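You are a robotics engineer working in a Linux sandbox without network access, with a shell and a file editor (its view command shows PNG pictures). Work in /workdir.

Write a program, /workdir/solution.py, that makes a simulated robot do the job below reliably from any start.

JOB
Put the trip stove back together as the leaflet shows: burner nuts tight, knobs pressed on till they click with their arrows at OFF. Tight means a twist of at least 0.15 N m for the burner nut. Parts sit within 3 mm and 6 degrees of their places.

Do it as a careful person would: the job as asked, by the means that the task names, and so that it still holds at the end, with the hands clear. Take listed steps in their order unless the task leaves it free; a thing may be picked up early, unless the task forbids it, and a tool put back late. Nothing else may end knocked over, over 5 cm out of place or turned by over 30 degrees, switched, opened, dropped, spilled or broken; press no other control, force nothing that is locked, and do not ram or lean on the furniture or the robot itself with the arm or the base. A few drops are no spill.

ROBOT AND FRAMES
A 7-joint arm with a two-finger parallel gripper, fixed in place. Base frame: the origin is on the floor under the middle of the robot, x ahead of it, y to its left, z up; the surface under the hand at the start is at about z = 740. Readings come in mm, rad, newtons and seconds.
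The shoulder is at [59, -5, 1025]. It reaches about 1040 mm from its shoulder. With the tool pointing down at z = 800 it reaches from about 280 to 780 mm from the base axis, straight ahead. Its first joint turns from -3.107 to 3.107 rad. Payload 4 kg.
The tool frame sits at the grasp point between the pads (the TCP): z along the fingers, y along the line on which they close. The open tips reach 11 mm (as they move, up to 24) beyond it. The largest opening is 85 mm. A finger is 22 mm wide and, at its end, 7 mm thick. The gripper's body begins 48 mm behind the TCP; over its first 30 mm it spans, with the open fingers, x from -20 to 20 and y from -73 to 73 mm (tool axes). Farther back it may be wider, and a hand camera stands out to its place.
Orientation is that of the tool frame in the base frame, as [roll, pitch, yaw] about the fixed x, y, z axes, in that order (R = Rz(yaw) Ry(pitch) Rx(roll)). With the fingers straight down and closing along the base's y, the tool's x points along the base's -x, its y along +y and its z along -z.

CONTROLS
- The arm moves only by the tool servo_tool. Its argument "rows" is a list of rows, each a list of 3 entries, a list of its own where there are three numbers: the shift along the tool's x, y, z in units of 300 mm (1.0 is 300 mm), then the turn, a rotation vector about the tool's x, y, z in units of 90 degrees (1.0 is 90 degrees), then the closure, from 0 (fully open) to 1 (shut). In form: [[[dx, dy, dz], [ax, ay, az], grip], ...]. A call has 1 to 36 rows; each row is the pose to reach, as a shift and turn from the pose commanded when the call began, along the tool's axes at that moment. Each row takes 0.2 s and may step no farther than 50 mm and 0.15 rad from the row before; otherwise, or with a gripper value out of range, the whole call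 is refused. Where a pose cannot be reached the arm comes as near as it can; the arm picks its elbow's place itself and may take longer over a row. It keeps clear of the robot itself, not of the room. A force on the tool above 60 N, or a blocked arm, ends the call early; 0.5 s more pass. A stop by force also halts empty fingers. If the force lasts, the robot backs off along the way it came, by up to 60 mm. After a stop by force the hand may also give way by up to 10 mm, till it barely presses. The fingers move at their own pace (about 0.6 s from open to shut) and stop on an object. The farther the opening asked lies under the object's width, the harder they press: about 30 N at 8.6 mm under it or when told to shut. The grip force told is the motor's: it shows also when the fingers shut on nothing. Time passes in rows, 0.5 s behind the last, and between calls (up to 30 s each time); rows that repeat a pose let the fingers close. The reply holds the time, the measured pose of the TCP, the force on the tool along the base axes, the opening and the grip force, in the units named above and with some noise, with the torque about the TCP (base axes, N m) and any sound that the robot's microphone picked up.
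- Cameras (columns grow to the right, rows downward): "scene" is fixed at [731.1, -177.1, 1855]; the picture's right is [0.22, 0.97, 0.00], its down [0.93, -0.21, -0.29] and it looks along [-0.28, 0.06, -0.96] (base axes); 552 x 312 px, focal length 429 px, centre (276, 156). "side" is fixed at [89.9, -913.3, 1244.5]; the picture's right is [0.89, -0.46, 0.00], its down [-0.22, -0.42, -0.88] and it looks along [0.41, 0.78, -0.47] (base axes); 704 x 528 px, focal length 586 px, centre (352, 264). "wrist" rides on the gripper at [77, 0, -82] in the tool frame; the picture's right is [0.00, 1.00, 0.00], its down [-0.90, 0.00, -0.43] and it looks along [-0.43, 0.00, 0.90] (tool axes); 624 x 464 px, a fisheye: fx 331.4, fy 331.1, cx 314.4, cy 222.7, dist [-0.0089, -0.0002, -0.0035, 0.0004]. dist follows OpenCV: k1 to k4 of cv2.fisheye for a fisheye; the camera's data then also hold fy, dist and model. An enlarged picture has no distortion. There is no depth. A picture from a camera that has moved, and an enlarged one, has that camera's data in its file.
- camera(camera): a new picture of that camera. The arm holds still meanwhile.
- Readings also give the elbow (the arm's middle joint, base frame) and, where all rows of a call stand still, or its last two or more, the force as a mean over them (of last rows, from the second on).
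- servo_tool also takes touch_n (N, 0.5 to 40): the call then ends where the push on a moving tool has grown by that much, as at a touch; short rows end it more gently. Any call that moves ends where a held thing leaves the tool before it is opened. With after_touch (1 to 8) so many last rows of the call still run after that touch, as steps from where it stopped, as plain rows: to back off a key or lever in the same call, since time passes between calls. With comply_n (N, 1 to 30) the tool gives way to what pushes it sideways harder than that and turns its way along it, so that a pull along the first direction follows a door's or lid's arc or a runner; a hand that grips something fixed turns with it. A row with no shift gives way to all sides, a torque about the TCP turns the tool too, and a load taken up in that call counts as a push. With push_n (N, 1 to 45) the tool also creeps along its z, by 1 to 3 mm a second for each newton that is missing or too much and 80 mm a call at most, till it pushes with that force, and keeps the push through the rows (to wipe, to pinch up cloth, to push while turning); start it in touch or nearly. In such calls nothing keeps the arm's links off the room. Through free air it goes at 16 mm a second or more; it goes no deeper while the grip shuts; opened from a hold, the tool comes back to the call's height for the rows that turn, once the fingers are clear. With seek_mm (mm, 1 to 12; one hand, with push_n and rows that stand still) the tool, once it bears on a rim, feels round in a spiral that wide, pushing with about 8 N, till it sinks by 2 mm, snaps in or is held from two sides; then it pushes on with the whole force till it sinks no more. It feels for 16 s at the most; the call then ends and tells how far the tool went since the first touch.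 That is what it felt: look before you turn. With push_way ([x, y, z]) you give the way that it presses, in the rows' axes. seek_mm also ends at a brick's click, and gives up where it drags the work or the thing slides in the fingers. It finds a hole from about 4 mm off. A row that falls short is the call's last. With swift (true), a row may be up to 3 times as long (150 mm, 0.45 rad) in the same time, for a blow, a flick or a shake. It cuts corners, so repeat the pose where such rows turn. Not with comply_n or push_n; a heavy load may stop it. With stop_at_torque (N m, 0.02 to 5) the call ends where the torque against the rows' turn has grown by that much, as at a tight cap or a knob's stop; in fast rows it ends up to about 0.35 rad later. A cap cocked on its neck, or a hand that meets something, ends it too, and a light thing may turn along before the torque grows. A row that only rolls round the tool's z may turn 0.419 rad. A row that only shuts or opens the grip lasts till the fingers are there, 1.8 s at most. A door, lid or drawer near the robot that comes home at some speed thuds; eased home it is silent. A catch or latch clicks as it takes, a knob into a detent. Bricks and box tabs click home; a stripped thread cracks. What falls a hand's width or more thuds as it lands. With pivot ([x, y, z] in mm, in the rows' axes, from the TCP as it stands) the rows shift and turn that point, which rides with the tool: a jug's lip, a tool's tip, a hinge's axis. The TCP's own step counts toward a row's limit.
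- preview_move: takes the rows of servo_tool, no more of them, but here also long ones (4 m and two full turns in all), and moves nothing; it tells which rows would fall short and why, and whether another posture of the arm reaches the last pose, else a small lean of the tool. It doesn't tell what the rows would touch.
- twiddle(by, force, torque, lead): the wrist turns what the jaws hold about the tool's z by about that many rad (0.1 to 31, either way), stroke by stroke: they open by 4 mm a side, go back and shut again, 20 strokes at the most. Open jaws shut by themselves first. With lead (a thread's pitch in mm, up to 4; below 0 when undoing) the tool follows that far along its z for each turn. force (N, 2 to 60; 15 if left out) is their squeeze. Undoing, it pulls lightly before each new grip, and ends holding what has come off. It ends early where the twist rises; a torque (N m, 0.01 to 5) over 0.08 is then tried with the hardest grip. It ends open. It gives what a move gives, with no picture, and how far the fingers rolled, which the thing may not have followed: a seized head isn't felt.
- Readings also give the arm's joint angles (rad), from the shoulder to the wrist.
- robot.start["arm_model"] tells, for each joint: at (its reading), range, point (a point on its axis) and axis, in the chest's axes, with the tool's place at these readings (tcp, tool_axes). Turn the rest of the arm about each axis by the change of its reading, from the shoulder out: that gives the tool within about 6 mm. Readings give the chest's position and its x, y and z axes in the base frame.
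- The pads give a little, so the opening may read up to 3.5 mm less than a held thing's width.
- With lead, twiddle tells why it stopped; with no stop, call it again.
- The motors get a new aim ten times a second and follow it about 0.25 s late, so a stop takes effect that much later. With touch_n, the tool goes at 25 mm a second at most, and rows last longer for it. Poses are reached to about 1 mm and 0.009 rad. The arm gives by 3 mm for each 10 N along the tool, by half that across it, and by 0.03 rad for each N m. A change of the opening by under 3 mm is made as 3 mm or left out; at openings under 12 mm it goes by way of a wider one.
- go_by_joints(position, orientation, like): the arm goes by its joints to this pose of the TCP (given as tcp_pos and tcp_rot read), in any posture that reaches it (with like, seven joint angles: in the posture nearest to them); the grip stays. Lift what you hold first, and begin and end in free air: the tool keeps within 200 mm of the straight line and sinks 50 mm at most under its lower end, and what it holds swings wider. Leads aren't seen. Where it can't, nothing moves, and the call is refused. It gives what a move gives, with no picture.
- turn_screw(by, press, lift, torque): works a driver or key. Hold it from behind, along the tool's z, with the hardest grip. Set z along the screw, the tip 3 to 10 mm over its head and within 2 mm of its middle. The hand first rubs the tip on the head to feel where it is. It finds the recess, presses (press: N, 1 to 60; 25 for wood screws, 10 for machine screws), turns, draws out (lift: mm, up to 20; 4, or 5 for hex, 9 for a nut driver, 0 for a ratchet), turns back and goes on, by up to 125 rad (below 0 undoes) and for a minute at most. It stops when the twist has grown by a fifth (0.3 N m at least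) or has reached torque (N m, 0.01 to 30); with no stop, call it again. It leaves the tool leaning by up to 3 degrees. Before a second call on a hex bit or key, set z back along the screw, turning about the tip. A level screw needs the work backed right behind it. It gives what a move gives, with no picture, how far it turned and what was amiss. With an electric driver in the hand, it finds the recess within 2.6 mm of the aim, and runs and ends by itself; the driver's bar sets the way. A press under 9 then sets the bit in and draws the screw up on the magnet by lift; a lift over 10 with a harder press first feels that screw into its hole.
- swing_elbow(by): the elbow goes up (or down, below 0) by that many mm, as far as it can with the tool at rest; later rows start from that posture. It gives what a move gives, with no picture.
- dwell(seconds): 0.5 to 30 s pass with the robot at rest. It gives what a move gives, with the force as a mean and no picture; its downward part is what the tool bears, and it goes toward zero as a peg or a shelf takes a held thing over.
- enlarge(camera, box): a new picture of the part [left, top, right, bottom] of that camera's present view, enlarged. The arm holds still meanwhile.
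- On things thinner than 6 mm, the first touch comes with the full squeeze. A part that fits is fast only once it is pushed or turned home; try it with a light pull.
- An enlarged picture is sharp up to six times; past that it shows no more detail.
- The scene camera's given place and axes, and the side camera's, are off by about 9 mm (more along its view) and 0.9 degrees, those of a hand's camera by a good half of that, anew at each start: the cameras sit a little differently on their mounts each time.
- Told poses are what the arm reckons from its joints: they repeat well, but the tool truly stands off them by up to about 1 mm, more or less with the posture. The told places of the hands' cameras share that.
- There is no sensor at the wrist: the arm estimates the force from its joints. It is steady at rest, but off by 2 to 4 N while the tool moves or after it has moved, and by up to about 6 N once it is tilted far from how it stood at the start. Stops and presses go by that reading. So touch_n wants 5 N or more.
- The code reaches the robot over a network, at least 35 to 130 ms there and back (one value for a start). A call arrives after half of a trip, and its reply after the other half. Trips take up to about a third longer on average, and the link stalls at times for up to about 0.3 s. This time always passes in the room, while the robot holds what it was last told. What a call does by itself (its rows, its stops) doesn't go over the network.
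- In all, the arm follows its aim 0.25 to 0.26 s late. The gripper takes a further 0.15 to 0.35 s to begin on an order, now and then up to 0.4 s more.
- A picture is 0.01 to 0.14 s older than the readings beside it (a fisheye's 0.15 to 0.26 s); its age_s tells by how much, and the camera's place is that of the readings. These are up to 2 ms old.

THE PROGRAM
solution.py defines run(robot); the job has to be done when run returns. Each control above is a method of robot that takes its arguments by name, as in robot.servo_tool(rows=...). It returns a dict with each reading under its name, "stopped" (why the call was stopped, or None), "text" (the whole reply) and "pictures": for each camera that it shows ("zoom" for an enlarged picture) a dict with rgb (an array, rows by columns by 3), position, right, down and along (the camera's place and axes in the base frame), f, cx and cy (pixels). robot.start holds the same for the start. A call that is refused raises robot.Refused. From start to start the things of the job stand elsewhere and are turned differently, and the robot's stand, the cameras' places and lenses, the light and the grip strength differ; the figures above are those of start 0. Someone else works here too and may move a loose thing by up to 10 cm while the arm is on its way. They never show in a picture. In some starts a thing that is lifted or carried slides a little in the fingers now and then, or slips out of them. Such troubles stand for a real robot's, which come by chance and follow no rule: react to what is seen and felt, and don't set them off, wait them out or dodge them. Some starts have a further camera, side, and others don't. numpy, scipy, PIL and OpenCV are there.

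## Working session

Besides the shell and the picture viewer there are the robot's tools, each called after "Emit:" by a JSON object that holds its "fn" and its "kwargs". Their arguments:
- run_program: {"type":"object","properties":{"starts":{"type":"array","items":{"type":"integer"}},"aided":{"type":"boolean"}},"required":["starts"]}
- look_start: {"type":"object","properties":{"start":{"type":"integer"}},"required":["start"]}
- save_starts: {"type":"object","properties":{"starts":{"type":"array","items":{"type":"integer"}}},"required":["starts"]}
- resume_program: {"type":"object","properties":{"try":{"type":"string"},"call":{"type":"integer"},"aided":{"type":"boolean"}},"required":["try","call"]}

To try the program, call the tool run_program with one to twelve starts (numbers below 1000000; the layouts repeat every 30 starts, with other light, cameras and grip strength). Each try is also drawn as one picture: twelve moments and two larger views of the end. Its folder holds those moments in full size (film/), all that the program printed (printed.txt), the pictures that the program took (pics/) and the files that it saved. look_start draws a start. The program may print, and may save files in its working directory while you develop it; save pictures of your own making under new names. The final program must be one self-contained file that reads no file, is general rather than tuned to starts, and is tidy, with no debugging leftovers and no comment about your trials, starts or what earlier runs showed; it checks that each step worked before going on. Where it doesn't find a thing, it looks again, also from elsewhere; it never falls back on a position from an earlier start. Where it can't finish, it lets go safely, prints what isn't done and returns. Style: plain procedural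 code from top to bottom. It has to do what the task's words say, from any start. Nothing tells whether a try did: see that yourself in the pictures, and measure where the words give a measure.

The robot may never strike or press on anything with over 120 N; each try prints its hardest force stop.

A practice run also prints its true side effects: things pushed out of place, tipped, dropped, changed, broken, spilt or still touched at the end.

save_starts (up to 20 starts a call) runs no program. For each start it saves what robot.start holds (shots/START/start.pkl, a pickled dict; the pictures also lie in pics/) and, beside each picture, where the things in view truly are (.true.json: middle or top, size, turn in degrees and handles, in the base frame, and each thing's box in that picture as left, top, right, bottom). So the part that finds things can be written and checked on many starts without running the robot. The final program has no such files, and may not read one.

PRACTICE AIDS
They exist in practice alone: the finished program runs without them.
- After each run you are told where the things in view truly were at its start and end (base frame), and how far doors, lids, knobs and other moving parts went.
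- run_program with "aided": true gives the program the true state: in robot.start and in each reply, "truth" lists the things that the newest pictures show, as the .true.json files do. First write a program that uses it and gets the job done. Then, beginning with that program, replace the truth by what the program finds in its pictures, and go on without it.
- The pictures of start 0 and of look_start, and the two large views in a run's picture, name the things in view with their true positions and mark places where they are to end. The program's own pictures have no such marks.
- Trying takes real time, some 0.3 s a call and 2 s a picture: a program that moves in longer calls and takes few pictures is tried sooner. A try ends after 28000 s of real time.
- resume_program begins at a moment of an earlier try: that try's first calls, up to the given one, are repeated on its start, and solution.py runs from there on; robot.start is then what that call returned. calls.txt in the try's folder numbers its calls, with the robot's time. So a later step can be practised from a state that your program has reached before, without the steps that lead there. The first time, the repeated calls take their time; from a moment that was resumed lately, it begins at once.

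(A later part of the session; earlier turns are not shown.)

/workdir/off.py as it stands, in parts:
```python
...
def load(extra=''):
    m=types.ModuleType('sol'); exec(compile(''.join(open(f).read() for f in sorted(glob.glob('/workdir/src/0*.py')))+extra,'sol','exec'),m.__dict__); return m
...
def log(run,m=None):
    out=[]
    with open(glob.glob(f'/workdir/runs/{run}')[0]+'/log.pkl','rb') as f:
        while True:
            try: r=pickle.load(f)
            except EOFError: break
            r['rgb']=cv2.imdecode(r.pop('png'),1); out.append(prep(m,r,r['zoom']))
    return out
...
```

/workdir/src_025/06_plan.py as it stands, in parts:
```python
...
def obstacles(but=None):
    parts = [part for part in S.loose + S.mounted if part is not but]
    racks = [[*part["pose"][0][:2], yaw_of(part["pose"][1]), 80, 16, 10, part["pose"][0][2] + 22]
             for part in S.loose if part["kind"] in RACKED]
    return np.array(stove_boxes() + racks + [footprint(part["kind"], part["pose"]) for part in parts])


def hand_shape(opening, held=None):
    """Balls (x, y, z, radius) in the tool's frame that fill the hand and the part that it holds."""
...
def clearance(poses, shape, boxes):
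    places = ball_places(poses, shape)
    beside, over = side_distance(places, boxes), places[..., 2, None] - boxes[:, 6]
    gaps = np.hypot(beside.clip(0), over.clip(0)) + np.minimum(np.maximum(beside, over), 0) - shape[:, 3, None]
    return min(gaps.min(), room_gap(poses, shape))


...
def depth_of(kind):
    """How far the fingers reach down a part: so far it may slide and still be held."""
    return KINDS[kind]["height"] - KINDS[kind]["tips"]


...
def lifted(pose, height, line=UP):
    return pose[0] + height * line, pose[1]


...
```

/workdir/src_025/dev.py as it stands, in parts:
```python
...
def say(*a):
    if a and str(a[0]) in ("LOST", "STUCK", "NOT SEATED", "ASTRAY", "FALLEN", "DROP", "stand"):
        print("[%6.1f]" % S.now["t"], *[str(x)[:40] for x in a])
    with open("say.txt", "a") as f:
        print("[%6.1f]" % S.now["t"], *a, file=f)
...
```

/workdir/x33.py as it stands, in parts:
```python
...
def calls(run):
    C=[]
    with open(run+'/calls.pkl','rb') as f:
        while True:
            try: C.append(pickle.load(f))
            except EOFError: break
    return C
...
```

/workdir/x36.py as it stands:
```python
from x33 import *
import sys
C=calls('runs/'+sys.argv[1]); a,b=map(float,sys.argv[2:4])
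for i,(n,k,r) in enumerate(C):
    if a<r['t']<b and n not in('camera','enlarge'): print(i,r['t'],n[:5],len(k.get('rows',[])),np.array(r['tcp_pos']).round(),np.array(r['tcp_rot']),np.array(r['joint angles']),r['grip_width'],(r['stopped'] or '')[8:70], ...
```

```bash
cd /workdir && cat src/05_parts.py; cat ed.py lint.py; for s in 1 10 5 29; do echo "== $s"; grep -E "LOST|STUCK|NOT SEATED|ASTRAY|FALLEN|DROP|grasp grate|grasp lying" runs/025_start$s/say.txt | cut -c1-170 | tail -24; done
```

```text
# ---------------------------------------------------------------- finding the parts

def outline_of(kind):
    spec = KINDS[kind]
    if kind in ROUND:
        return np.vstack([circle(radius, z, FOOT if z < 2 else ANY) for radius, z in spec["circles"]])
    if kind == LYING_BAR:
        legs = [[x + 3.5 * side, -y, 5, side, 0, 0, ANY] for x in (-70, 70) for side in (-1, 1) for y in range(12, 52, 2)]
        feet = [[x + side, -57, 5, 0, -1, 0, ANY] for x in (-70, 70) for side in (-1, -0.5, 0, 0.5, 1)]
        return np.vstack([rectangle(78, 6, 8, 5), rectangle(78, 6, 1, 5, FOOT), legs, feet])
    (length, width), rounding = spec["half"], spec["rounding"]
    z = spec["height"] - rounding
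    sides = [[x, side * width, z, 0, side, 0, ANY] for x in np.arange(4 - length, length - 3, 2.5) for side in (-1, 1)]
    ends = [[side * (length - rounding + rounding * np.cos(a)), (width - rounding) * a + rounding * np.sin(a), z,
             side * np.cos(a), np.sin(a), 0, ANY] for a in np.linspace(-0.7, 0.7, 9) for side in (-1, 1)]
    if kind == BAR:
        ends = [[side * length, y, z, side, 0, 0, ANY] for y in np.linspace(-2.5, 2.5, 9) for side in (-1, 1)]
    return np.array(sides + ends)


OUTLINES = {kind: outline_of(kind) for kind in KINDS}
RIMS = {kind: circle(*spec["circles"][0]) if kind in ROUND else OUTLINES[kind] for kind, spec in KINDS.items()}
ARROW = polygon([(-15.5, 0), (-2.3, -3.85), (-2.3, 3.85)], 24.5, 1, WHITE)
KNOB_OUTLINE = np.vstack([OUTLINES[KNOB], ARROW])


def colours_at(view, pose, points):
    """The colours, against the stove's white, of those of a part's points that are in sight."""
    points = pose[0] + points @ pose[1].T
    return ((sample(view, project(view, points)[None])[0] + 2) / S.white)[in_sight(view, points)]


def right_colour(view, kind, pose):
    rim, inward = RIMS[kind], KINDS[kind]["half"][1] * (1 if kind in RACKED else 0.3)
    colours = colours_at(view, pose, rim[:, :3] - inward * rim[:, 3:6])
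    if not len(colours):
        return False
    red, blue = np.median(colours[:, ::2] / colours[:, 1:2], axis=0)
    return {PAN: red < 1.5 and blue > 0.65, BRASS: blue < 0.65, COPPER: red > 1.2 and blue < 0.8,
            KNOB: red > 1.35 and blue > 0.74 or red > 3.5, SCREEN: red < 0.92}.get(kind, 0.85 < red < 1.27 and blue > 0.8)


def arrow_pose(view, pose):
    """A knob's pose, turned so that the arrow in the model lies on the white one."""
    def contrast(axes):
        white = colours_at(view, (pose[0], axes), np.array([[-x, y, 24.5] for x in (4, 6, 8, 10) for y in (-1, 0, 1)]))
        red = colours_at(view, (pose[0], axes), np.array([[x, y, 24.5] for x in (1, 5, 9) for y in (-2, 2)]))
        return np.mean(white[:, 1]) - np.mean(red[:, 1]) if len(white) > 6 and len(red) else -1

    axes = max((pose[1] @ about_z(turn) for turn in np.arange(0, 2 * np.pi, 0.07)), key=contrast)
    return fit([view], KNOB_OUTLINE, (pose[0], axes), (1, 1, 0, 0, 0, 0.1), (1.5, 0.8))


def find_kind(view, kind, middle, half, yaws=(0.0,), least=0.58):
    """Upright parts of a kind that stand at the level of middle, within half of it; the best first."""
    rim = RIMS[kind]
    distance = np.linalg.norm(middle + rim[0, 2] * UP - view["camera"][0])
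    cell = float(np.clip(distance / 280, 0.7, 1.3))
    points, colours, seen = plan_view(view, middle + rim[0, 2] * UP, half + KINDS[kind]["half"][0] + 3, cell)
    field = edge_field(cv2.GaussianBlur(np.log(colours + 20), (0, 0), 0.8), seen, 0.02, 2)
    scores = np.array([votes(field, rim, yaw, cell, 2) for yaw in yaws])
    score = scores.max(0) * (np.linalg.norm((points - middle)[..., :2], axis=-1) <= half)
    rows, columns = np.nonzero((score >= least) & (score >= cv2.dilate(score, np.ones((9, 9)))))
    found = []
    for row, column in sorted(zip(rows, columns), key=lambda at: -score[at])[:60]:
        pose = points[row, column] - rim[0, 2] * UP, about_z(yaws[scores[:, row, column].argmax()])
        part = dict(kind=kind, pose=pose, score=score[row, column], distance=np.linalg.norm(pose[0] - view["camera"][0]))
        if not any(overlap(part, other) for other in found) and right_colour(view, kind, pose):
            slack = (2, 2, 0, 0, 0, 0) if kind in ROUND else (5, 2, 0, 0, 0, 0.03)
            part["pose"] = fit([view], OUTLINES[kind], pose, slack, (2.0, 1.0))
            found.append(part)
    return found


def footprint(kind, pose):
    """A part as a box with rounded corners: x, y, yaw, half sizes without the rounding, rounding, top."""
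    length, width = KINDS[kind]["half"]
    return [*pose[0][:2], yaw_of(pose[1]), length - width, 0, width, pose[0][2] + KINDS[kind]["height"]]


def side_distance(points, boxes):
    """How far each of the points lies beside each of the boxes."""
    boxes = np.array(boxes, float)
    way = (points[..., 0, None] - boxes[:, 0] + 1j * (points[..., 1, None] - boxes[:, 1])) * np.exp(-1j * boxes[:, 2])
    x, y = abs(way.real) - boxes[:, 3], abs(way.imag) - boxes[:, 4]
    return np.hypot(x.clip(0), y.clip(0)) + np.minimum(np.maximum(x, y), 0) - boxes[:, 5]


def overlap(part, other):
    room = KINDS[part["kind"]]["half"][1] + (12 if part["kind"] == other["kind"] and part["kind"] in RACKED else -4)
    return side_distance(part["pose"][0], [footprint(other["kind"], other["pose"])])[0] < room


def missing(kind):
    return (4 if kind in RACKED else 2) - sum(part["kind"] == kind for part in S.mounted)


def table_point(point, kind=PAN):
    """The point under this one at which a loose part's foot lies."""
    return np.array([point[0], point[1], S.stove[0][2] - STOVE_HEIGHT + KINDS[kind].get("rack", 0)])


def note_parts(view, kinds, middle, half):
    """Brings the list of loose parts up to date with what a view shows round a point of the table."""
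    for kind in [kind for kind in kinds if missing(kind)]:
        yaws = np.arange(0, np.pi, 0.05) if kind in RACKED else (0.0,)
        for part in find_kind(view, kind, table_point(middle, kind), half, yaws):
            if side_distance(part["pose"][0], [stove_boxes()[0]])[0] > (60 if kind == SCREEN else 0):
                note(part)


def note(part):
    """Of two finds in the same spot, the clearer and nearer one stays."""
    rivals = [other for other in S.loose if overlap(part, other) or overlap(other, part)]
    if all(trust(other) <= trust(part) for other in rivals):
        S.loose = [other for other in S.loose if not any(other is rival for rival in rivals)] + [part]


def trust(part):
    return part["score"] - part["distance"] / 1000 + 0.15 * (part["kind"] == PAN)


def forget(part):
    S.loose = [other for other in S.loose if other is not part]


def find_leaflet(views):
    """The middle of the leaflet's lower edge and its axes: a grey patch that no view sees through."""
    grey = None
    for view in views:
        points, colours, seen = plan_view(view, on_stove(0, 260, -STOVE_HEIGHT), 480, 4.0)
        ratio = np.where(seen, np.minimum((colours[..., 2] + 2) / (colours[..., 0] + 2) * S.white[0] / S.white[2], 0.9), 9)
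        grey = ratio if grey is None else np.minimum(grey, ratio)
    field = edge_field(cv2.GaussianBlur(np.minimum(grey, 0.9).astype(np.float32), (0, 0), 1.2), grey < 9, 0.02, 1)
    behind = (points - S.stove[0]) @ S.stove[1][:, 1] > 190
    best = 0.15, (on_stove(0, 140, -STOVE_HEIGHT), S.stove[1]), 330
    for yaw in yaw_of(S.stove[1]) + np.arange(-0.5, 0.5, 0.04):
        score = votes(field, rectangle(208, 95, 0, 6), yaw, 4.0, 1) * behind
        cell = np.unravel_index(score.argmax(), score.shape)
        if score[cell] > best[0]:
            best = score[cell], (points[cell] - about_z(yaw) @ [0, 95, 0], about_z(yaw)), 215
    S.leaflet = best[1:]


def survey(kinds, again=False):
    """Looks over the table from above; again: from other places than the first time."""
    views = []
    for x, y, z, distance, half in SECOND_SURVEY if again else FIRST_SURVEY:
        racks = z > 0
        if racks and not any(kind in RACKED for kind in kinds):
            continue
        travel(viewpoint(on_stove(x, y, z), distance))
        views.append(look())
        note_parts(views[-1], [kind for kind in kinds if (kind in RACKED) == racks], on_stove(x, y), half)
    return views
def sub(f, a, b, n=1):
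    f='/workdir/src/'+f
    import glob
    f=glob.glob(f+'*')[0] if not f.endswith('.py') else f
    s=open(f).read()
    assert a in s, (f,a)
    s=s.replace(a,b) if n==0 else s.replace(a,b,n)
    open(f,'w').write(s)
import ast,sys,builtins,symtable
src=open(sys.argv[1] if len(sys.argv)>1 else 'solution.py').read()
top=symtable.symtable(src,'s','exec')
defined={s.get_name() for s in top.get_symbols() if s.is_assigned() or s.is_imported() or s.is_namespace()}
used=set()
def walk(t):
    for s in t.get_symbols():
        if s.is_referenced() and (s.is_global() or t is top): used.add(s.get_name())
        if t is not top and s.is_local() and not s.is_referenced() and s.get_name() not in('_',) and not any(s.get_name() in [f.get_name() for f in c.get_symbols() if f.is_free()] for c in t.get_children()): print('unused local',t.get_name(),s.get_name())
    for c in t.get_children(): walk(c)
walk(top)
print('undefined',[n for n in used-defined if not hasattr(builtins,n)]); print('unused',defined-used)
print('long',[i+1 for i,l in enumerate(src.split('\n')) if len(l)>125 and 'say(' not in l])
== 1
[1178.6] FALLEN lying bar [ 234.52 -186.08  -49.49] tilt 47 score 0.82 False 
[1188.9] grasp lying bar short 15.2 stopped in row 3: th lean -0.00 open 28.8 FALLEN
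[1231.1] FALLEN lying bar [ 234.31 -186.08  -50.26] tilt 48 score 0.82 False 
[1282.1] FALLEN lying bar [ 234.45 -185.91  -50.01] tilt 48 score 0.83 False 
[1321.0] FALLEN lying bar [ 234.54 -185.94  -50.09] tilt 48 score 0.84 False 
[1372.2] FALLEN lying bar [ 234.43 -186.01  -50.  ] tilt 48 score 0.85 False 
[1408.2] FALLEN lying bar [ 234.47 -186.03  -49.92] tilt 48 score 0.84 False 
[1422.2] grasp lying bar short 17.3 stopped in row 3: th lean -0.00 open 28.8 FALLEN
[1465.9] FALLEN lying bar [ 234.5  -185.92  -50.14] tilt 48 score 0.83 False 
[1503.7] FALLEN lying bar [ 234.45 -185.9   -50.13] tilt 48 score 0.85 False 
[1553.3] FALLEN lying bar [ 234.51 -186.01  -49.63] tilt 47 score 0.85 False 
[1572.7] grasp grate bar short -0.1  lean -0.00 open 26 
[1639.5] grasp grate bar short 0.5  lean -0.00 open 26 
[1652.5] grasp grate bar short 0.3  lean -0.00 open 26 
[1662.2] grasp grate bar short -0.1  lean -0.00 open 26 
[1677.1] grasp grate bar short 0.2  lean 0.12 open 26 
[1691.4] grasp grate bar short 0.1  lean -0.00 open 26 
[1708.6] grasp grate bar short -0.6  lean 0.12 open 26 
[1725.1] grasp grate bar short -0.4  lean -0.00 open 26 
[1740.8] grasp grate bar short -0.2  lean 0.12 open 26 
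[1758.2] grasp grate bar short -0.1  lean -0.00 open 26 
[1772.3] grasp grate bar short -0.5  lean 0.12 open 26 
[1786.2] grasp grate bar short 0.0  lean -0.00 open 26 
[1800.3] grasp grate bar short -0.4  lean 0.12 open 26 
== 10
[ 209.1] FALLEN copper ring [-286.21  -31.17  -55.05] tilt 1 score 0.89 True 
[ 845.4] grasp grate bar short 0.4  lean -0.00 open 26 
[ 849.9] DROP 2
[ 851.8] LOST grate bar None
[ 868.4] grasp grate bar short -0.1  lean -0.00 open 26 
[ 900.1] grasp grate bar short -0.4  lean -0.00 open 26 
[ 932.3] grasp grate bar short -0.1  lean -0.00 open 26 
[ 938.1] DROP 7
[ 940.7] LOST grate bar None
[ 944.0] NOT SEATED grate bar
[ 968.4] FALLEN lying bar [247.77 -79.44 -52.12] tilt 9 score 0.63 True 
[1037.4] grasp grate bar short -0.4  lean -0.00 open 26 
[1102.8] grasp grate bar short 26.2 stopped in row 3: th lean -0.00 open 19 
[1110.6] grasp grate bar short 23.4 stopped in row 5: th lean -0.00 open 26 
[1118.0] grasp grate bar short -0.8  lean -0.00 open 26 
[1128.6] grasp grate bar short -0.8  lean -0.04 open 26 
[1138.8] grasp grate bar short -0.6  lean -0.00 open 26 
[1154.9] grasp grate bar short 25.0 stopped in row 4: th lean 0.20 open 26 
[1164.1] grasp grate bar short 25.8 stopped in row 4: th lean -0.00 open 19 
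[1179.9] grasp grate bar short 0.3  lean -0.12 open 19 
[1197.1] grasp grate bar short -0.4  lean -0.12 open 22 
[1212.7] grasp grate bar short 22.8 stopped in row 4: th lean 0.16 open 19 
[1227.7] grasp grate bar short -0.7  lean -0.12 open 19 
[1242.5] grasp grate bar short 22.8 stopped in row 4: th lean 0.12 open 19 
== 5
[1231.6] FALLEN lying bar [ 288.63 -131.62  -46.67] tilt 1 score 0.64 False 
[1240.5] grasp lying bar short 13.7 stopped in row 4: th lean -0.00 open 24.8 FALLEN
[1266.9] FALLEN lying bar [ 288.47 -131.47  -46.75] tilt 1 score 0.64 False 
[1274.7] grasp lying bar short 10.8 stopped in row 5: th lean 0.12 open 24.8 FALLEN
[1285.5] grasp grate bar short -0.1  lean -0.00 open 26 
[1315.1] grasp grate bar short -0.3  lean -0.00 open 26 
[1347.7] grasp grate bar short -0.8  lean -0.00 open 26 
[1353.8] DROP 8
[1356.5] LOST grate bar None
[1360.0] NOT SEATED grate bar
[1403.1] FALLEN grate bar [ 23.77  30.88 -15.84] tilt 17 score 0.64 False 
[1413.5] grasp grate bar short 0.0  lean -0.00 open 26 FALLEN
[1485.6] grasp grate bar short -0.3  lean -0.00 open 26 
[1501.1] grasp grate bar short -0.1  lean -0.00 open 26 
[1517.2] grasp grate bar short -0.5  lean -0.00 open 26 
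[1532.5] grasp grate bar short -0.4  lean -0.00 open 26 
[1546.2] grasp grate bar short -0.5  lean -0.00 open 26 
[1559.8] grasp grate bar short -0.8  lean -0.00 open 26 
[1573.7] grasp grate bar short -1.0  lean -0.00 open 26 
[1587.4] grasp grate bar short -0.4  lean -0.00 open 26 
[1601.3] grasp grate bar short -0.6  lean -0.00 open 26 
[1616.8] grasp grate bar short -0.2  lean -0.00 open 26 
[1631.3] grasp grate bar short -1.1  lean -0.00 open 26 
[1646.2] grasp grate bar short -0.9  lean -0.00 open 26 
== 29
[ 191.2] DROP 8
[ 193.3] LOST copper ring None
[ 218.6] FALLEN copper ring [-376.59   46.56  -55.12] tilt 0 score 0.93 True 
[ 315.3] LOST burner plate None
[ 339.2] FALLEN burner plate [ 129.9  -187.83  -55.49] tilt 2 score 0.92 True 
[ 932.4] grasp grate bar short -0.7  lean -0.00 open 26 
[ 937.7] DROP 4
[ 939.8] LOST grate bar None
[ 959.4] grasp grate bar short -0.6  lean -0.00 open 26 
[ 992.1] grasp grate bar short -0.3  lean -0.00 open 26 
[1025.2] grasp grate bar short -0.2  lean -0.00 open 26 
[1030.9] DROP 8
[1033.0] LOST grate bar None
[1067.0] FALLEN grate bar [  2.97  27.59 -11.36] tilt 32 score 0.62 False 
[1077.5] grasp grate bar short 17.8 stopped in row 4: th lean -0.00 open 19 FALLEN
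[1111.8] FALLEN grate bar [ 21.95  27.5  -14.08] tilt 19 score 0.59 False 
[1120.1] grasp grate bar short 0.3  lean -0.00 open 26 FALLEN
[1191.9] grasp grate bar short -0.8  lean -0.00 open 26 
```

```bash
cd /workdir && cat off.py x33.py | head -70; ls runs | tr '\n' ' ' | cut -c1-3000
```

```text
import glob,pickle,cv2,numpy as np,types,sys
def load(extra=''):
    m=types.ModuleType('sol'); exec(compile(''.join(open(f).read() for f in sorted(glob.glob('/workdir/src/0*.py')))+extra,'sol','exec'),m.__dict__); return m
def prep(m,view,zoom=False):
    view['image']=cv2.GaussianBlur(view['rgb'].astype(np.float32),(0,0),1.2 if zoom else .7); return view
def log(run,m=None):
    out=[]
    with open(glob.glob(f'/workdir/runs/{run}')[0]+'/log.pkl','rb') as f:
        while True:
            try: r=pickle.load(f)
            except EOFError: break
            r['rgb']=cv2.imdecode(r.pop('png'),1); out.append(prep(m,r,r['zoom']))
    return out
def restore(m,v):
    for k,x in v['state'].items(): setattr(m.S,k,x)
np.set_printoptions(precision=2,suppress=True,linewidth=200)
import pickle,numpy as np,glob,sys
np.set_printoptions(precision=2,suppress=True,linewidth=200)
def calls(run):
    C=[]
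    with open(run+'/calls.pkl','rb') as f:
        while True:
            try: C.append(pickle.load(f))
            except EOFError: break
    return C
if __name__=='__main__':
  for run in sorted(glob.glob('runs/02[34]_*')):
    C=calls(run)[2:]
    J=np.array([r['joint angles'] for n,k,r in C]); E=np.array([r['elbow'] for n,k,r in C])
    short=[(round(r['t'])) for n,k,r in C if 'short' in r['text'] or 'reach' in r['text'].split('1.0]]')[-1]]
    print(run[5:],J.min(0),J.max(0),'elbow z',E[:,2].min(),short[:8])
003_start0 004_start0 005_start0 006_start0 007_start0 008_start0 009_start0 011_start12 011_start13 011_start22 011_start23 011_start5 011_start6 012_start0 012_start13 012_start23 012_start5 013_start12 013_start13 013_start2 013_start21 013_start23 013_start5 014_start1 014_start10 014_start11 014_start13 014_start14 014_start15 014_start3 014_start4 014_start6 014_start7 014_start8 014_start9 015_start13 016_start1 016_start10 016_start11 016_start13 016_start3 016_start4 016_start6 016_start7 016_start8 016_start9 017_start11 017_start6 018_start1 018_start6 019_start0 019_start10 019_start12 019_start13 019_start14 019_start15 019_start16 019_start3 019_start4 019_start7 020_start1 020_start13 020_start19 020_start22 020_start25 020_start31 020_start34 020_start37 020_start4 020_start43 020_start6 020_start7 021_start0 021_start10 021_start11 021_start12 021_start14 021_start17 021_start2 021_start20 021_start3 021_start5 021_start8 021_start9 022_start0 022_start10 022_start11 022_start2 022_start3 022_start5 022_start8 022_start9 023_start1000 023_start1001 023_start1002 023_start1003 023_start1004 023_start1005 023_start1006 023_start1007 023_start1008 023_start1009 023_start1010 023_start1011 024_start0 024_start10 024_start16 024_start23 024_start28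 024_start5 025_start0 025_start1 025_start10 025_start13 025_start16 025_start23 025_start24 025_start26 025_start27 025_start28 025_start29 025_start5 
```

```bash
cd /workdir && cat > x40.py <<'EOF'
import off,glob,re,pickle,numpy as np
from x33 import calls
from scipy.spatial.transform import Rotation
m=off.load('\ndef say(*a): pass\n')
def states(run):
    out=[]
    with open(run+'/log.pkl','rb') as f:
        while True:
            try: r=pickle.load(f)
            except EOFError: break
            out.append((r['t'],r['state']))
    return out
for run in sorted(glob.glob('runs/02[2-5]_*')):
    L=[l for l in open(run+'/say.txt') if ' grasp ' in l and 'FALLEN' in l]
    if not L: continue
    C=calls(run); ST=states(run)
    for l in L:
        t=float(l[1:7]); op=float(re.search(r'open ([\d.]+)',l).group(1)); short=float(re.search(r'short (-?[\d.]+)',l).group(1))
        i=min(range(len(C)),key=lambda i:abs(C[i][2]['t']-t)); r=C[i][2]
        st=[s for tt,s in ST if tt<=t][-1]
        for k,x in st.items(): setattr(m.S,k,x)
        pose=np.array(r['tcp_pos'],float)-short*m.UP,Rotation.from_euler('xyz',r['tcp_rot']).as_matrix()
        sh=m.hand_shape(op); B=m.obstacles()
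        kind=l[9:].split(' short')[0][6:]
        d=m.depth_of(kind)+8
        print(run[5:],t,kind,'short',short,'clear %.1f body %.1f above'%(m.clearance([pose],sh,B),m.clearance([pose],sh[10:],B)),[round(m.clearance([m.lifted(pose,d+h)],sh,B)) for h in (0,20,40,60)],'w',C[i+1][2]['grip_width'],C[i+2][2]['grip_width'])
EOF
python3 x40.py
```

```text
022_start0 137.1 drip pan short -0.0 clear 6.9 body 7.3 above [21, 27, 34, 47] w 31.5 31.5
022_start10 142.2 drip pan short -0.4 clear 7.5 body 39.0 above [26, 46, 66, 82] w 32.0 32.0
022_start10 252.4 lying bar short -0.7 clear 7.1 body 7.1 above [9, 10, 12, 26] w 13.2 12.8
022_start10 297.8 lying bar short 3.4 clear 29.2 body 45.1 above [34, 47, 63, 81] w 13.2 13.2
022_start10 337.5 lying bar short -0.0 clear 25.9 body 32.3 above [29, 42, 58, 76] w 12.8 12.8
022_start10 400.0 lying bar short -0.7 clear 10.6 body 30.0 above [22, 37, 56, 75] w 12.8 12.8
022_start10 447.6 lying bar short 0.4 clear 29.7 body 46.0 above [32, 43, 59, 76] w 13.2 13.2
022_start10 495.0 lying bar short 0.1 clear 23.5 body 32.9 above [27, 41, 58, 76] w 13.2 13.2
022_start10 599.1 lying bar short -0.6 clear 4.2 body 20.8 above [10, 28, 47, 65] w 12.8 12.8
022_start10 643.0 lying bar short 4.4 clear 39.0 body 39.0 above [45, 50, 61, 74] w 28.0 13.2
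022_start10 684.7 lying bar short -0.5 clear 25.4 body 31.8 above [29, 41, 58, 76] w 12.8 12.8
022_start10 790.2 grate bar short -0.1 clear 21.2 body 25.2 above [35, 51, 69, 87] w 10.8 9.5
022_start10 886.8 grate bar short -0.1 clear 16.0 body 40.0 above [37, 56, 75, 94] w 13.2 9.5
022_start3 228.5 lying bar short 0.1 clear 12.8 body 32.3 above [20, 36, 55, 74] w 13.2 13.2
022_start3 273.3 lying bar short -0.9 clear 62.0 body 62.0 above [65, 73, 81, 90] w 12.9 12.9
022_start8 148.5 drip pan short 0.1 clear 15.2 body 43.0 above [32, 50, 65, 81] w 30.8 30.8
022_start8 264.0 lying bar short 0.5 clear 0.2 body 14.7 above [16, 23, 39, 57] w 13.2 13.2
022_start8 309.2 lying bar short -0.6 clear 38.8 body 41.6 above [39, 44, 55, 70] w 12.8 12.8
022_start9 159.3 lying bar short 0.4 clear 2.5 body 26.2 above [14, 31, 50, 70] w 13.3 13.3
022_start9 200.5 lying bar short -0.2 clear 66.3 body 66.3 above [71, 77, 84, 95] w 13.6 13.3
023_start1005 114.5 drip pan short -0.4 clear 13.6 body 25.4 above [23, 36, 53, 72] w 31.6 31.6
024_start0 91.0 knob short 0.2 clear 3.1 body 12.1 above [34, 54, 72, 90] w 32.8 32.8
024_start0 146.6 knob short 0.2 clear 16.1 body 25.7 above [47, 67, 85, 103] w 32.8 32.8
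024_start0 201.3 knob short -0.0 clear 3.6 body 31.9 above [31, 48, 66, 86] w 33.2 33.2
024_start0 270.4 copper ring short 0.5 clear 3.0 body 11.7 above [18, 38, 57, 75] w 40.8 40.8
024_start0 326.1 copper ring short -0.5 clear 3.1 body 27.1 above [14, 30, 49, 68] w 40.5 40.5
024_start0 376.9 copper ring short 0.1 clear 30.4 body 39.6 above [33, 45, 61, 78] w 40.5 40.5
024_start0 420.0 copper ring short 0.2 clear 3.1 body 11.5 above [18, 38, 57, 74] w 40.5 40.5
024_start0 475.5 copper ring short 0.0 clear 3.4 body 23.9 above [13, 29, 48, 67] w 40.8 40.8
024_start0 548.0 brass ring short 0.0 clear 3.3 body 13.3 above [18, 38, 58, 75] w 52.5 52.5
024_start0 610.4 brass ring short 0.3 clear 3.7 body 32.0 above [19, 33, 51, 70] w 52.8 52.8
024_start10 86.3 knob short -0.6 clear 3.0 body 12.0 above [34, 54, 72, 90] w 33.2 33.2
024_start10 142.6 knob short -0.1 clear 14.1 body 41.0 above [39, 57, 76, 96] w 33.5 33.5
024_start10 184.2 knob short -0.5 clear 16.0 body 23.1 above [47, 64, 82, 100] w 33.2 33.2
024_start10 243.0 knob short 0.0 clear 3.3 body 34.7 above [34, 50, 68, 87] w 33.2 33.2
024_start10 317.9 copper ring short -0.1 clear 3.2 body 12.3 above [18, 38, 58, 75] w 41.2 41.2
024_start10 369.9 copper ring short 0.0 clear 3.4 body 32.4 above [18, 36, 52, 71] w 41.5 41.5
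024_start10 417.4 copper ring short -0.2 clear 15.9 body 26.9 above [17, 29, 47, 66] w 42.0 42.0
024_start10 462.9 copper ring short -0.1 clear 3.1 body 12.0 above [18, 38, 58, 75] w 41.5 41.2
024_start10 513.2 copper ring short -0.7 clear 3.3 body 26.8 above [15, 30, 49, 68] w 42.0 42.0
024_start10 594.5 brass ring short -0.2 clear 3.3 body 13.6 above [18, 38, 58, 75] w 52.8 52.8
024_start10 645.4 brass ring short -0.1 clear 3.3 body 15.0 above [18, 38, 58, 76] w 52.0 52.0
024_start10 700.5 brass ring short -0.2 clear 3.2 body 24.2 above [9, 27, 47, 67] w 52.8 52.8
024_start16 86.9 knob short 0.1 clear 3.0 body 11.8 above [34, 54, 72, 90] w 34.0 34.0
024_start16 145.1 knob short -0.2 clear 7.2 body 19.9 above [35, 53, 71, 91] w 34.0 34.0
024_start16 194.8 knob short -0.8 clear 29.1 body 44.6 above [43, 59, 77, 96] w 33.6 33.6
024_start16 241.4 knob short -0.6 clear 16.0 body 23.2 above [47, 64, 82, 101] w 33.2 33.2
024_start16 295.4 knob short 0.2 clear 4.2 body 25.6 above [28, 46, 65, 85] w 33.2 33.2
024_start16 362.8 copper ring short 0.2 clear 3.2 body 12.0 above [18, 38, 58, 75] w 41.2 41.2
024_start16 413.1 copper ring short -0.2 clear 3.1 body 28.2 above [18, 32, 50, 69] w 40.5 40.5
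024_start16 465.2 copper ring short 0.4 clear 32.8 body 36.1 above [34, 42, 55, 72] w 40.5 40.5
024_start16 513.3 copper ring short 0.5 clear 2.9 body 12.3 above [18, 38, 57, 74] w 40.5 40.5
024_start16 568.8 copper ring short 0.2 clear 2.7 body 27.8 above [17, 32, 49, 68] w 40.5 40.5
024_start16 644.8 knob short 0.5 clear 2.8 body 12.5 above [34, 54, 72, 90] w 34.0 34.0
024_start16 698.4 knob short -0.6 clear 6.8 body 20.0 above [38, 55, 73, 91] w 34.0 34.0
024_start16 750.0 knob short 0.1 clear 29.6 body 43.8 above [43, 59, 76, 95] w 33.6 33.6
024_start16 793.7 knob short 0.2 clear 15.6 body 23.7 above [47, 63, 81, 100] w 31.6 31.6
024_start16 842.9 knob short 0.1 clear 3.1 body 24.4 above [27, 45, 64, 84] w 34.0 34.0
024_start23 93.4 knob short -0.3 clear 3.0 body 11.9 above [34, 54, 72, 90] w 33.8 33.8
024_start23 150.3 knob short -0.5 clear 15.2 body 41.4 above [39, 58, 77, 97] w 32.8 32.8
024_start23 194.9 knob short 0.1 clear 15.9 body 23.4 above [47, 64, 82, 100] w 33.1 33.1
024_start23 249.0 knob short 0.1 clear 3.0 body 29.9 above [30, 47, 66, 85] w 33.8 33.8
024_start23 318.5 copper ring short 0.1 clear 3.0 body 12.4 above [18, 38, 58, 75] w 40.7 40.7
024_start23 377.0 copper ring short -0.3 clear 3.1 body 13.3 above [18, 38, 58, 76] w 40.7 40.7
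024_start23 435.0 copper ring short 0.3 clear 2.8 body 26.9 above [15, 30, 48, 68] w 40.3 40.3
024_start23 506.2 brass ring short 0.1 clear 3.2 body 13.4 above [18, 38, 58, 75] w 51.8 51.8
024_start23 558.4 brass ring short -0.3 clear 3.4 body 27.2 above [15, 30, 49, 68] w 51.8 51.8
024_start23 608.3 brass ring short -0.6 clear 18.4 body 26.5 above [20, 31, 48, 67] w 53.3 53.3
024_start23 657.8 brass ring short -0.2 clear 3.3 body 13.6 above [18, 38, 58, 75] w 52.9 52.9
024_start23 711.6 brass ring short -0.6 clear 3.9 body 24.7 above [11, 28, 48, 67] w 54.0 54.0
024_start28 89.4 knob short -0.3 clear 3.1 body 11.9 above [34, 54, 72, 90] w 34.0 34.0
024_start28 139.8 knob short 0.4 clear 4.9 body 4.9 above [36, 55, 68, 83] w 34.0 34.0
024_start28 184.5 knob short -0.4 clear 25.9 body 40.5 above [41, 58, 76, 82] w 33.6 33.6
024_start28 229.5 knob short 0.6 clear 16.0 body 23.4 above [47, 64, 82, 101] w 33.2 33.2
024_start28 286.1 knob short -0.5 clear 3.5 body 35.0 above [35, 51, 69, 87] w 32.8 32.8
024_start28 365.4 copper ring short -0.5 clear 3.1 body 12.0 above [18, 38, 58, 75] w 40.8 40.8
024_start28 422.9 copper ring short -0.1 clear 3.1 body 12.3 above [18, 38, 58, 75] w 40.4 40.4
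024_start28 482.5 copper ring short 0.3 clear 3.5 body 27.8 above [17, 31, 49, 69] w 40.4 40.4
024_start28 568.2 knob short -0.3 clear 3.1 body 11.7 above [34, 54, 72, 90] w 33.6 33.6
024_start28 618.8 knob short -0.6 clear 16.1 body 25.8 above [47, 67, 85, 103] w 32.8 32.4
024_start28 672.2 knob short -0.0 clear 3.5 body 35.1 above [35, 52, 70, 89] w 34.0 34.0
024_start5 88.8 knob short -0.3 clear 3.0 body 11.9 above [34, 54, 72, 90] w 33.9 33.9
024_start5 149.5 knob short 0.4 clear 4.8 body 4.8 above [36, 56, 75, 94] w 33.9 33.9
024_start5 193.5 knob short -0.2 clear 20.2 body 22.6 above [31, 42, 51, 62] w 33.1 33.1
024_start5 240.0 knob short -0.3 clear 16.1 body 23.2 above [47, 64, 82, 101] w 32.5 32.5
024_start5 298.4 knob short -0.3 clear 3.9 body 31.7 above [32, 49, 67, 86] w 33.6 33.6
024_start5 370.8 copper ring short -0.1 clear 3.1 body 11.9 above [18, 38, 58, 75] w 40.3 40.3
024_start5 420.8 copper ring short -0.1 clear 3.1 body 27.8 above [18, 32, 50, 69] w 40.3 40.3
024_start5 469.0 copper ring short -0.5 clear 39.2 body 50.2 above [42, 51, 66, 82] w 40.3 40.3
024_start5 513.1 copper ring short -0.1 clear 3.2 body 11.9 above [18, 38, 58, 75] w 40.3 40.3
024_start5 568.8 copper ring short 0.4 clear 3.3 body 24.9 above [16, 31, 49, 68] w 41.2 41.2
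024_start5 643.2 brass ring short 0.8 clear 3.2 body 13.4 above [18, 38, 58, 75] w 53.9 53.9
024_start5 691.7 brass ring short 0.0 clear 3.3 body 13.8 above [18, 38, 58, 76] w 52.5 52.5
024_start5 745.7 brass ring short 3.7 clear 4.3 body 25.7 above [11, 29, 49, 68] w 0.0 0.0
024_start5 779.0 brass ring short 1.3 clear 4.2 body 35.7 above [19, 37, 53, 72] w 52.5 52.5
025_start0 767.2 knob short 0.4 clear 2.9 body 22.1 above [24, 41, 53, 68] w 34.0 34.0
025_start0 945.7 grate bar short -0.3 clear 13.3 body 22.8 above [22, 39, 58, 78] w 11.5 9.5
025_start0 1063.4 grate bar short -0.1 clear 24.8 body 26.2 above [33, 45, 60, 78] w 10.0 9.5
025_start1 985.6 lying bar short -0.1 clear 5.0 body 5.0 above [6, 10, 13, 28] w 13.7 13.3
025_start1 1034.4 lying bar short 0.2 clear 62.3 body 62.3 above [65, 73, 81, 90] w 12.9 12.9
025_start1 1188.9 lying bar short 15.2 clear 24.3 body 24.3 above [34, 47, 57, 65] w 30.3 30.3
025_start1 1422.2 lying bar short 17.3 clear 25.7 body 25.7 above [35, 48, 58, 66] w 28.5 28.5
025_start16 1027.0 lying bar short 0.1 clear 21.6 body 21.6 above [31, 45, 61, 79] w 13.2 13.2
025_start16 1071.4 lying bar short 0.4 clear 66.1 body 66.1 above [74, 81, 91, 102] w 12.7 12.7
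025_start23 932.1 lying bar short 0.2 clear 18.4 body 18.4 above [24, 33, 42, 49] w 13.3 13.0
025_start23 976.1 lying bar short -0.2 clear 2.9 body 33.2 above [17, 36, 56, 76] w 13.3 13.3
025_start23 1020.7 lying bar short 0.2 clear 62.8 body 62.8 above [65, 71, 80, 89] w 13.0 13.0
025_start24 908.3 lying bar short -0.3 clear 10.2 body 10.2 above [14, 16, 17, 30] w 13.3 13.3
025_start24 954.9 lying bar short -0.0 clear 96.0 body 96.0 above [98, 104, 108, 115] w 13.3 13.3
025_start24 1101.3 lying bar short 0.9 clear 0.8 body 2.0 above [5, 21, 23, 23] w 29.3 12.8
025_start24 1150.8 lying bar short -0.5 clear 64.8 body 64.8 above [72, 80, 90, 101] w 13.3 13.3
025_start26 1037.3 lying bar short 0.8 clear 64.8 body 64.8 above [67, 69, 70, 74] w 12.8 12.8
025_start26 1080.7 lying bar short -0.5 clear 65.1 body 65.1 above [73, 80, 90, 99] w 12.8 12.8
025_start27 928.3 grate bar short 14.0 clear -9.6 body 16.9 above [15, 28, 41, 58] w 19.2 19.2
025_start27 958.3 grate bar short 13.7 clear -13.1 body 17.2 above [16, 28, 41, 58] w 26.0 26.0
025_start27 999.2 grate bar short 13.4 clear -12.1 body 17.2 above [16, 29, 42, 59] w 25.6 25.6
025_start27 1034.3 grate bar short 14.2 clear -9.6 body 16.9 above [15, 29, 42, 59] w 19.2 19.2
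025_start27 1075.3 grate bar short 20.0 clear -7.9 body 17.0 above [15, 28, 41, 58] w 19.6 19.6
025_start27 1106.3 grate bar short 14.0 clear -9.5 body 17.0 above [15, 29, 42, 58] w 18.8 18.8
025_start27 1144.7 grate bar short 19.1 clear -9.0 body 16.9 above [15, 29, 42, 59] w 18.8 18.8
025_start27 1178.4 grate bar short 20.3 clear -8.1 body 17.0 above [15, 28, 41, 58] w 18.8 18.8
025_start27 1218.0 grate bar short 20.1 clear -8.1 body 16.9 above [15, 29, 42, 58] w 19.2 19.2
025_start27 1338.8 grate bar short 20.5 clear -5.7 body 16.9 above [15, 28, 41, 58] w 18.8 18.8
025_start27 1381.5 grate bar short 20.2 clear -7.1 body 16.8 above [15, 28, 41, 58] w 19.2 19.2
025_start27 1434.3 lying bar short -1.1 clear 42.3 body 50.2 above [43, 51, 63, 65] w 13.2 13.2
025_start27 1484.9 lying bar short -1.1 clear 64.7 body 64.7 above [72, 80, 90, 99] w 12.8 12.8
025_start28 891.5 grate bar short 0.1 clear 11.2 body 14.4 above [16, 33, 52, 68] w 10.0 10.0
025_start29 1077.5 grate bar short 17.8 clear -10.1 body -10.1 above [-8, 2, 22, 42] w 18.8 18.8
025_start29 1120.1 grate bar short 0.3 clear -7.9 body 2.3 above [-8, 6, 26, 46] w 14.0 15.1
025_start5 228.8 copper ring short 0.5 clear 2.7 body 5.6 above [9, 27, 36, 47] w 41.2 41.2
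025_start5 1011.6 lying bar short 13.5 clear 5.2 body 7.2 above [7, 19, 27, 33] w 25.2 25.2
025_start5 1043.3 lying bar short 13.2 clear 5.8 body 7.5 above [7, 20, 28, 33] w 24.4 24.4
025_start5 1077.9 lying bar short 13.6 clear 5.2 body 7.2 above [7, 19, 27, 33] w 25.2 25.2
025_start5 1109.5 lying bar short 12.8 clear 5.7 body 7.7 above [7, 20, 27, 33] w 25.2 25.2
025_start5 1140.5 lying bar short 11.1 clear 5.7 body 5.7 above [7, 17, 24, 31] w 24.4 24.4
025_start5 1171.9 lying bar short 11.0 clear 5.2 body 5.2 above [7, 16, 23, 30] w 24.9 24.9
025_start5 1205.9 lying bar short 13.6 clear 4.9 body 6.6 above [7, 19, 28, 33] w 25.2 25.2
025_start5 1240.5 lying bar short 13.7 clear 5.6 body 7.4 above [7, 19, 27, 33] w 24.4 24.4
025_start5 1274.7 lying bar short 10.8 clear 5.1 body 5.1 above [7, 17, 24, 31] w 24.9 24.9
025_start5 1413.5 grate bar short 0.0 clear -6.8 body 4.3 above [-7, 5, 25, 45] w 12.8 11.6
```

```bash
cd /workdir && python3 x36.py 025_start1 1178 1262 | cut -c1-260 | head -50; echo; python3 x36.py 025_start10 968 1000 | cut -c1-260 | head -30
```

```text
392 1178.6 servo 7 [ 203. -254.  878.] [ 3.14 -0.23 -0.78] [-0.29  0.16  0.99  2.47 -0.59  0.44  1.  ] 85.1  
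393 1183.6 servo 15 [ 291. -276.  790.] [-2.32  0.01 -0.24] [-0.93  1.03  0.51  1.57 -0.71  1.54  1.52] 28.9  
394 1184.4 servo 1 [ 297. -260.  778.] [-2.33  0.01 -0.24] [-0.91  1.03  0.49  1.62 -0.73  1.49  1.54] 29.6  
395 1185.2 servo 1 [ 297. -261.  776.] [-2.33  0.01 -0.24] [-0.91  1.03  0.49  1.62 -0.73  1.49  1.54] 30.3  
396 1186.1 servo 1 [ 297. -261.  776.] [-2.33  0.01 -0.24] [-0.91  1.03  0.49  1.63 -0.73  1.48  1.54] 30.3  
397 1186.9 servo 1 [ 296. -261.  776.] [-2.33  0.   -0.24] [-0.91  1.03  0.49  1.63 -0.74  1.48  1.55] 30.0  
398 1187.7 servo 1 [ 296. -261.  776.] [-2.34  0.   -0.24] [-0.91  1.03  0.49  1.63 -0.74  1.47  1.55] 30.0  
399 1188.9 servo 5 [ 297. -261.  778.] [-2.35 -0.   -0.24] [-0.91  1.02  0.49  1.64 -0.73  1.46  1.55] 30.3 in row 3: the force on the tool changed by as much as was aske 
400 1189.9 servo 2 [ 297. -261.  778.] [-2.35 -0.   -0.24] [-0.91  1.02  0.49  1.64 -0.73  1.46  1.55] 30.3  
401 1190.7 servo 1 [ 297. -261.  778.] [-2.35 -0.   -0.24] [-0.91  1.02  0.49  1.64 -0.73  1.46  1.55] 30.3  
402 1191.5 servo 1 [ 290. -287.  803.] [-2.34 -0.   -0.24] [-0.94  1.    0.5   1.55 -0.7   1.55  1.51] 28.9  
403 1196.2 servo 16 [ 336. -171.  960.] [ 3.13 -0.26 -0.89] [ 0.13 -0.02  0.56  2.22  0.2   0.72 -0.59] 84.7  
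404 1197.2 servo 2 [ 335. -179.  964.] [-3.14 -0.23 -0.89] [ 0.1  -0.    0.6   2.18  0.13  0.75 -0.47] 84.7  
405 1199.2 servo 6 [ 243. -229.  957.] [-3.14 -0.32 -0.9 ] [-0.04 -0.21  0.73  2.37  0.29  0.62 -0.32] 84.7  
406 1201.4 servo 6 [ 173. -308.  963.] [-3.13 -0.23 -0.9 ] [ 0.18 -0.11  1.44  2.2   0.03  0.75  0.35] 84.7  
407 1205.7 servo 3 [ 173. -309. 1089.] [-3.14 -0.23 -0.9 ] [-0.05 -0.29  0.96  1.87  0.22  1.21  0.07] 84.7  
408 1209.8 go_by 0 [ 430.   -5. 1100.] [ 3.14 -0.25 -0.01] [-0.27 -0.04 -0.24  1.75 -0.01  1.18  0.02] 84.7  
409 1210.8 servo 2 [ 430.   -5. 1100.] [ 3.14 -0.25 -0.01] [-0.27 -0.04 -0.24  1.75 -0.01  1.18  0.02] 84.7  
410 1215.0 servo 18 [ 369. -218.  964.] [-3.14 -0.23 -0.9 ] [-0.6   0.12 -0.04  2.05  0.11  0.75 -0.41] 84.7  
411 1217.4 servo 8 [ 266. -255.  949.] [-3.14 -0.43 -0.9 ] [-0.75 -0.08  0.14  2.4   0.04  0.39 -0.04] 84.7  
412 1219.8 servo 8 [ 208. -348.  963.] [-3.14 -0.23 -0.89] [-0.89  0.12  0.39  2.06 -0.2   0.76  0.51] 84.7  
413 1226.7 servo 16 [ 318. -135.  871.] [-3.14 -0.23 -0.77] [-0.35  0.14  0.06  2.45  0.21  0.34 -0.56] 84.7  
414 1228.9 servo 7 [ 270. -203.  876.] [-3.13 -0.14 -0.77] [-0.73  0.16  0.05  2.36 -0.04  0.48  0.06] 84.7  
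415 1231.1 servo 7 [ 205. -253.  871.] [-3.14 -0.23 -0.77] [-1.09  0.14  0.06  2.45 -0.27  0.35  0.63] 84.7  
416 1238.9 servo 26 [ 292. -278.  790.] [ 2.31 -0.    2.9 ] [-0.87  1.07  0.63  1.56 -0.79  1.62 -1.55] 30.0  
417 1239.8 servo 1 [ 294. -270.  785.] [2.33 0.   2.9 ] [-0.85  1.06  0.63  1.61 -0.8   1.57 -1.53] 30.3  
418 1240.6 servo 1 [ 294. -270.  784.] [2.36 0.01 2.89] [-0.84  1.04  0.64  1.63 -0.81  1.54 -1.53] 30.3  
419 1241.6 servo 1 [ 294. -271.  785.] [2.38 0.01 2.89] [-0.83  1.02  0.65  1.65 -0.81  1.52 -1.52] 30.7 in row 1: the force on the tool passed its limit at 69 N (the  
420 1242.4 servo 1 [ 294. -270.  823.] [2.37 0.01 2.89] [-0.82  0.96  0.67  1.65 -0.77  1.58 -1.56] 29.2  
421 1248.0 servo 25 [ 336. -161.  964.] [-3.13 -0.23 -0.85] [ 0.   -0.02  0.45  2.2   0.13  0.75 -0.49] 85.1  
422 1250.0 servo 6 [ 245. -215.  957.] [-3.13 -0.32 -0.86] [-0.14 -0.21  0.62  2.39  0.25  0.62 -0.28] 85.1  
423 1252.2 servo 6 [ 179. -297.  961.] [-3.13 -0.22 -0.86] [ 0.01 -0.08  1.27  2.21 -0.04  0.75  0.43] 85.1  
424 1257.0 servo 3 [ 179. -298. 1087.] [-3.13 -0.22 -0.86] [-0.15 -0.26  0.88  1.89  0.16  1.21  0.14] 85.1  
425 1260.8 go_by 0 [ 430.   -5. 1099.] [ 3.14 -0.25 -0.01] [-0.22 -0.04 -0.19  1.75 -0.01  1.18  0.01] 85.1  
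426 1261.8 servo 2 [ 430.   -5. 1100.] [ 3.14 -0.25 -0.02] [-0.22 -0.04 -0.19  1.75 -0.01  1.18  0.01] 85.1  

311 968.4 servo 6 [461. 126. 868.] [ 3.14 -0.23  0.51] [-0.07  0.42 -0.43  2.08  0.3   0.46 -0.07] 85.2  
312 972.4 servo 10 [495. 244. 832.] [ 3.08 -0.09  0.74] [ 0.29  0.68 -0.37  1.72  0.42  0.73 -0.15] 25.2  
313 973.3 servo 2 [497. 246. 832.] [ 3.07 -0.09  0.74] [ 0.31  0.67 -0.36  1.72  0.42  0.72 -0.16] 24.5 in row 2: the force on the tool passed its limit at 78 N (the  
314 974.4 servo 2 [499. 250. 832.] [ 3.06 -0.12  0.74] [ 0.33  0.66 -0.34  1.74  0.43  0.68 -0.17] 24.5 in row 2: the force on the tool passed its limit at 79 N (the  
315 975.3 servo 1 [501. 249. 870.] [ 3.09 -0.11  0.73] [ 0.27  0.61 -0.4   1.68  0.37  0.8  -0.1 ] 24.5  
316 978.1 servo 11 [404. 310. 965.] [-3.12 -0.22  0.51] [ 0.43  0.34 -0.43  1.79  0.24  0.84 -0.45] 84.8  
317 979.0 servo 2 [401. 311. 963.] [-3.12 -0.22  0.51] [ 0.44  0.34 -0.42  1.8   0.25  0.83 -0.46] 84.8  
318 981.4 servo 8 [406. 196. 936.] [-3.12 -0.52  0.5 ] [ 0.04  0.12 -0.49  2.33  0.19  0.19 -0.18] 84.8  
319 983.7 servo 8 [503. 131. 958.] [-3.12 -0.22  0.51] [-0.13  0.36 -0.49  1.8   0.14  0.82  0.12] 84.8  
320 984.6 servo 2 [502. 131. 964.] [-3.12 -0.22  0.51] [-0.14  0.35 -0.49  1.79  0.13  0.83  0.12] 84.8  
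321 990.0 servo 9 [419. 237. 966.] [-3.12 -0.21  0.34] [ 0.24  0.27 -0.45  1.88  0.23  0.82 -0.47] 84.8  
322 991.0 servo 2 [419. 238. 964.] [-3.12 -0.21  0.34] [ 0.25  0.27 -0.45  1.88  0.24  0.81 -0.48] 84.8  
323 993.6 servo 8 [404. 123. 938.] [-3.12 -0.51  0.33] [-0.07  0.04 -0.39  2.4  -0.08  0.2   0.09] 84.8  
324 995.9 servo 8 [489.  42. 960.] [-3.12 -0.21  0.34] [-0.23  0.28 -0.33  1.88  0.02  0.8   0.25] 84.8  
325 996.8 servo 2 [488.  43. 963.] [-3.12 -0.21  0.34] [-0.23  0.27 -0.33  1.88  0.02  0.81  0.25] 84.8  
```

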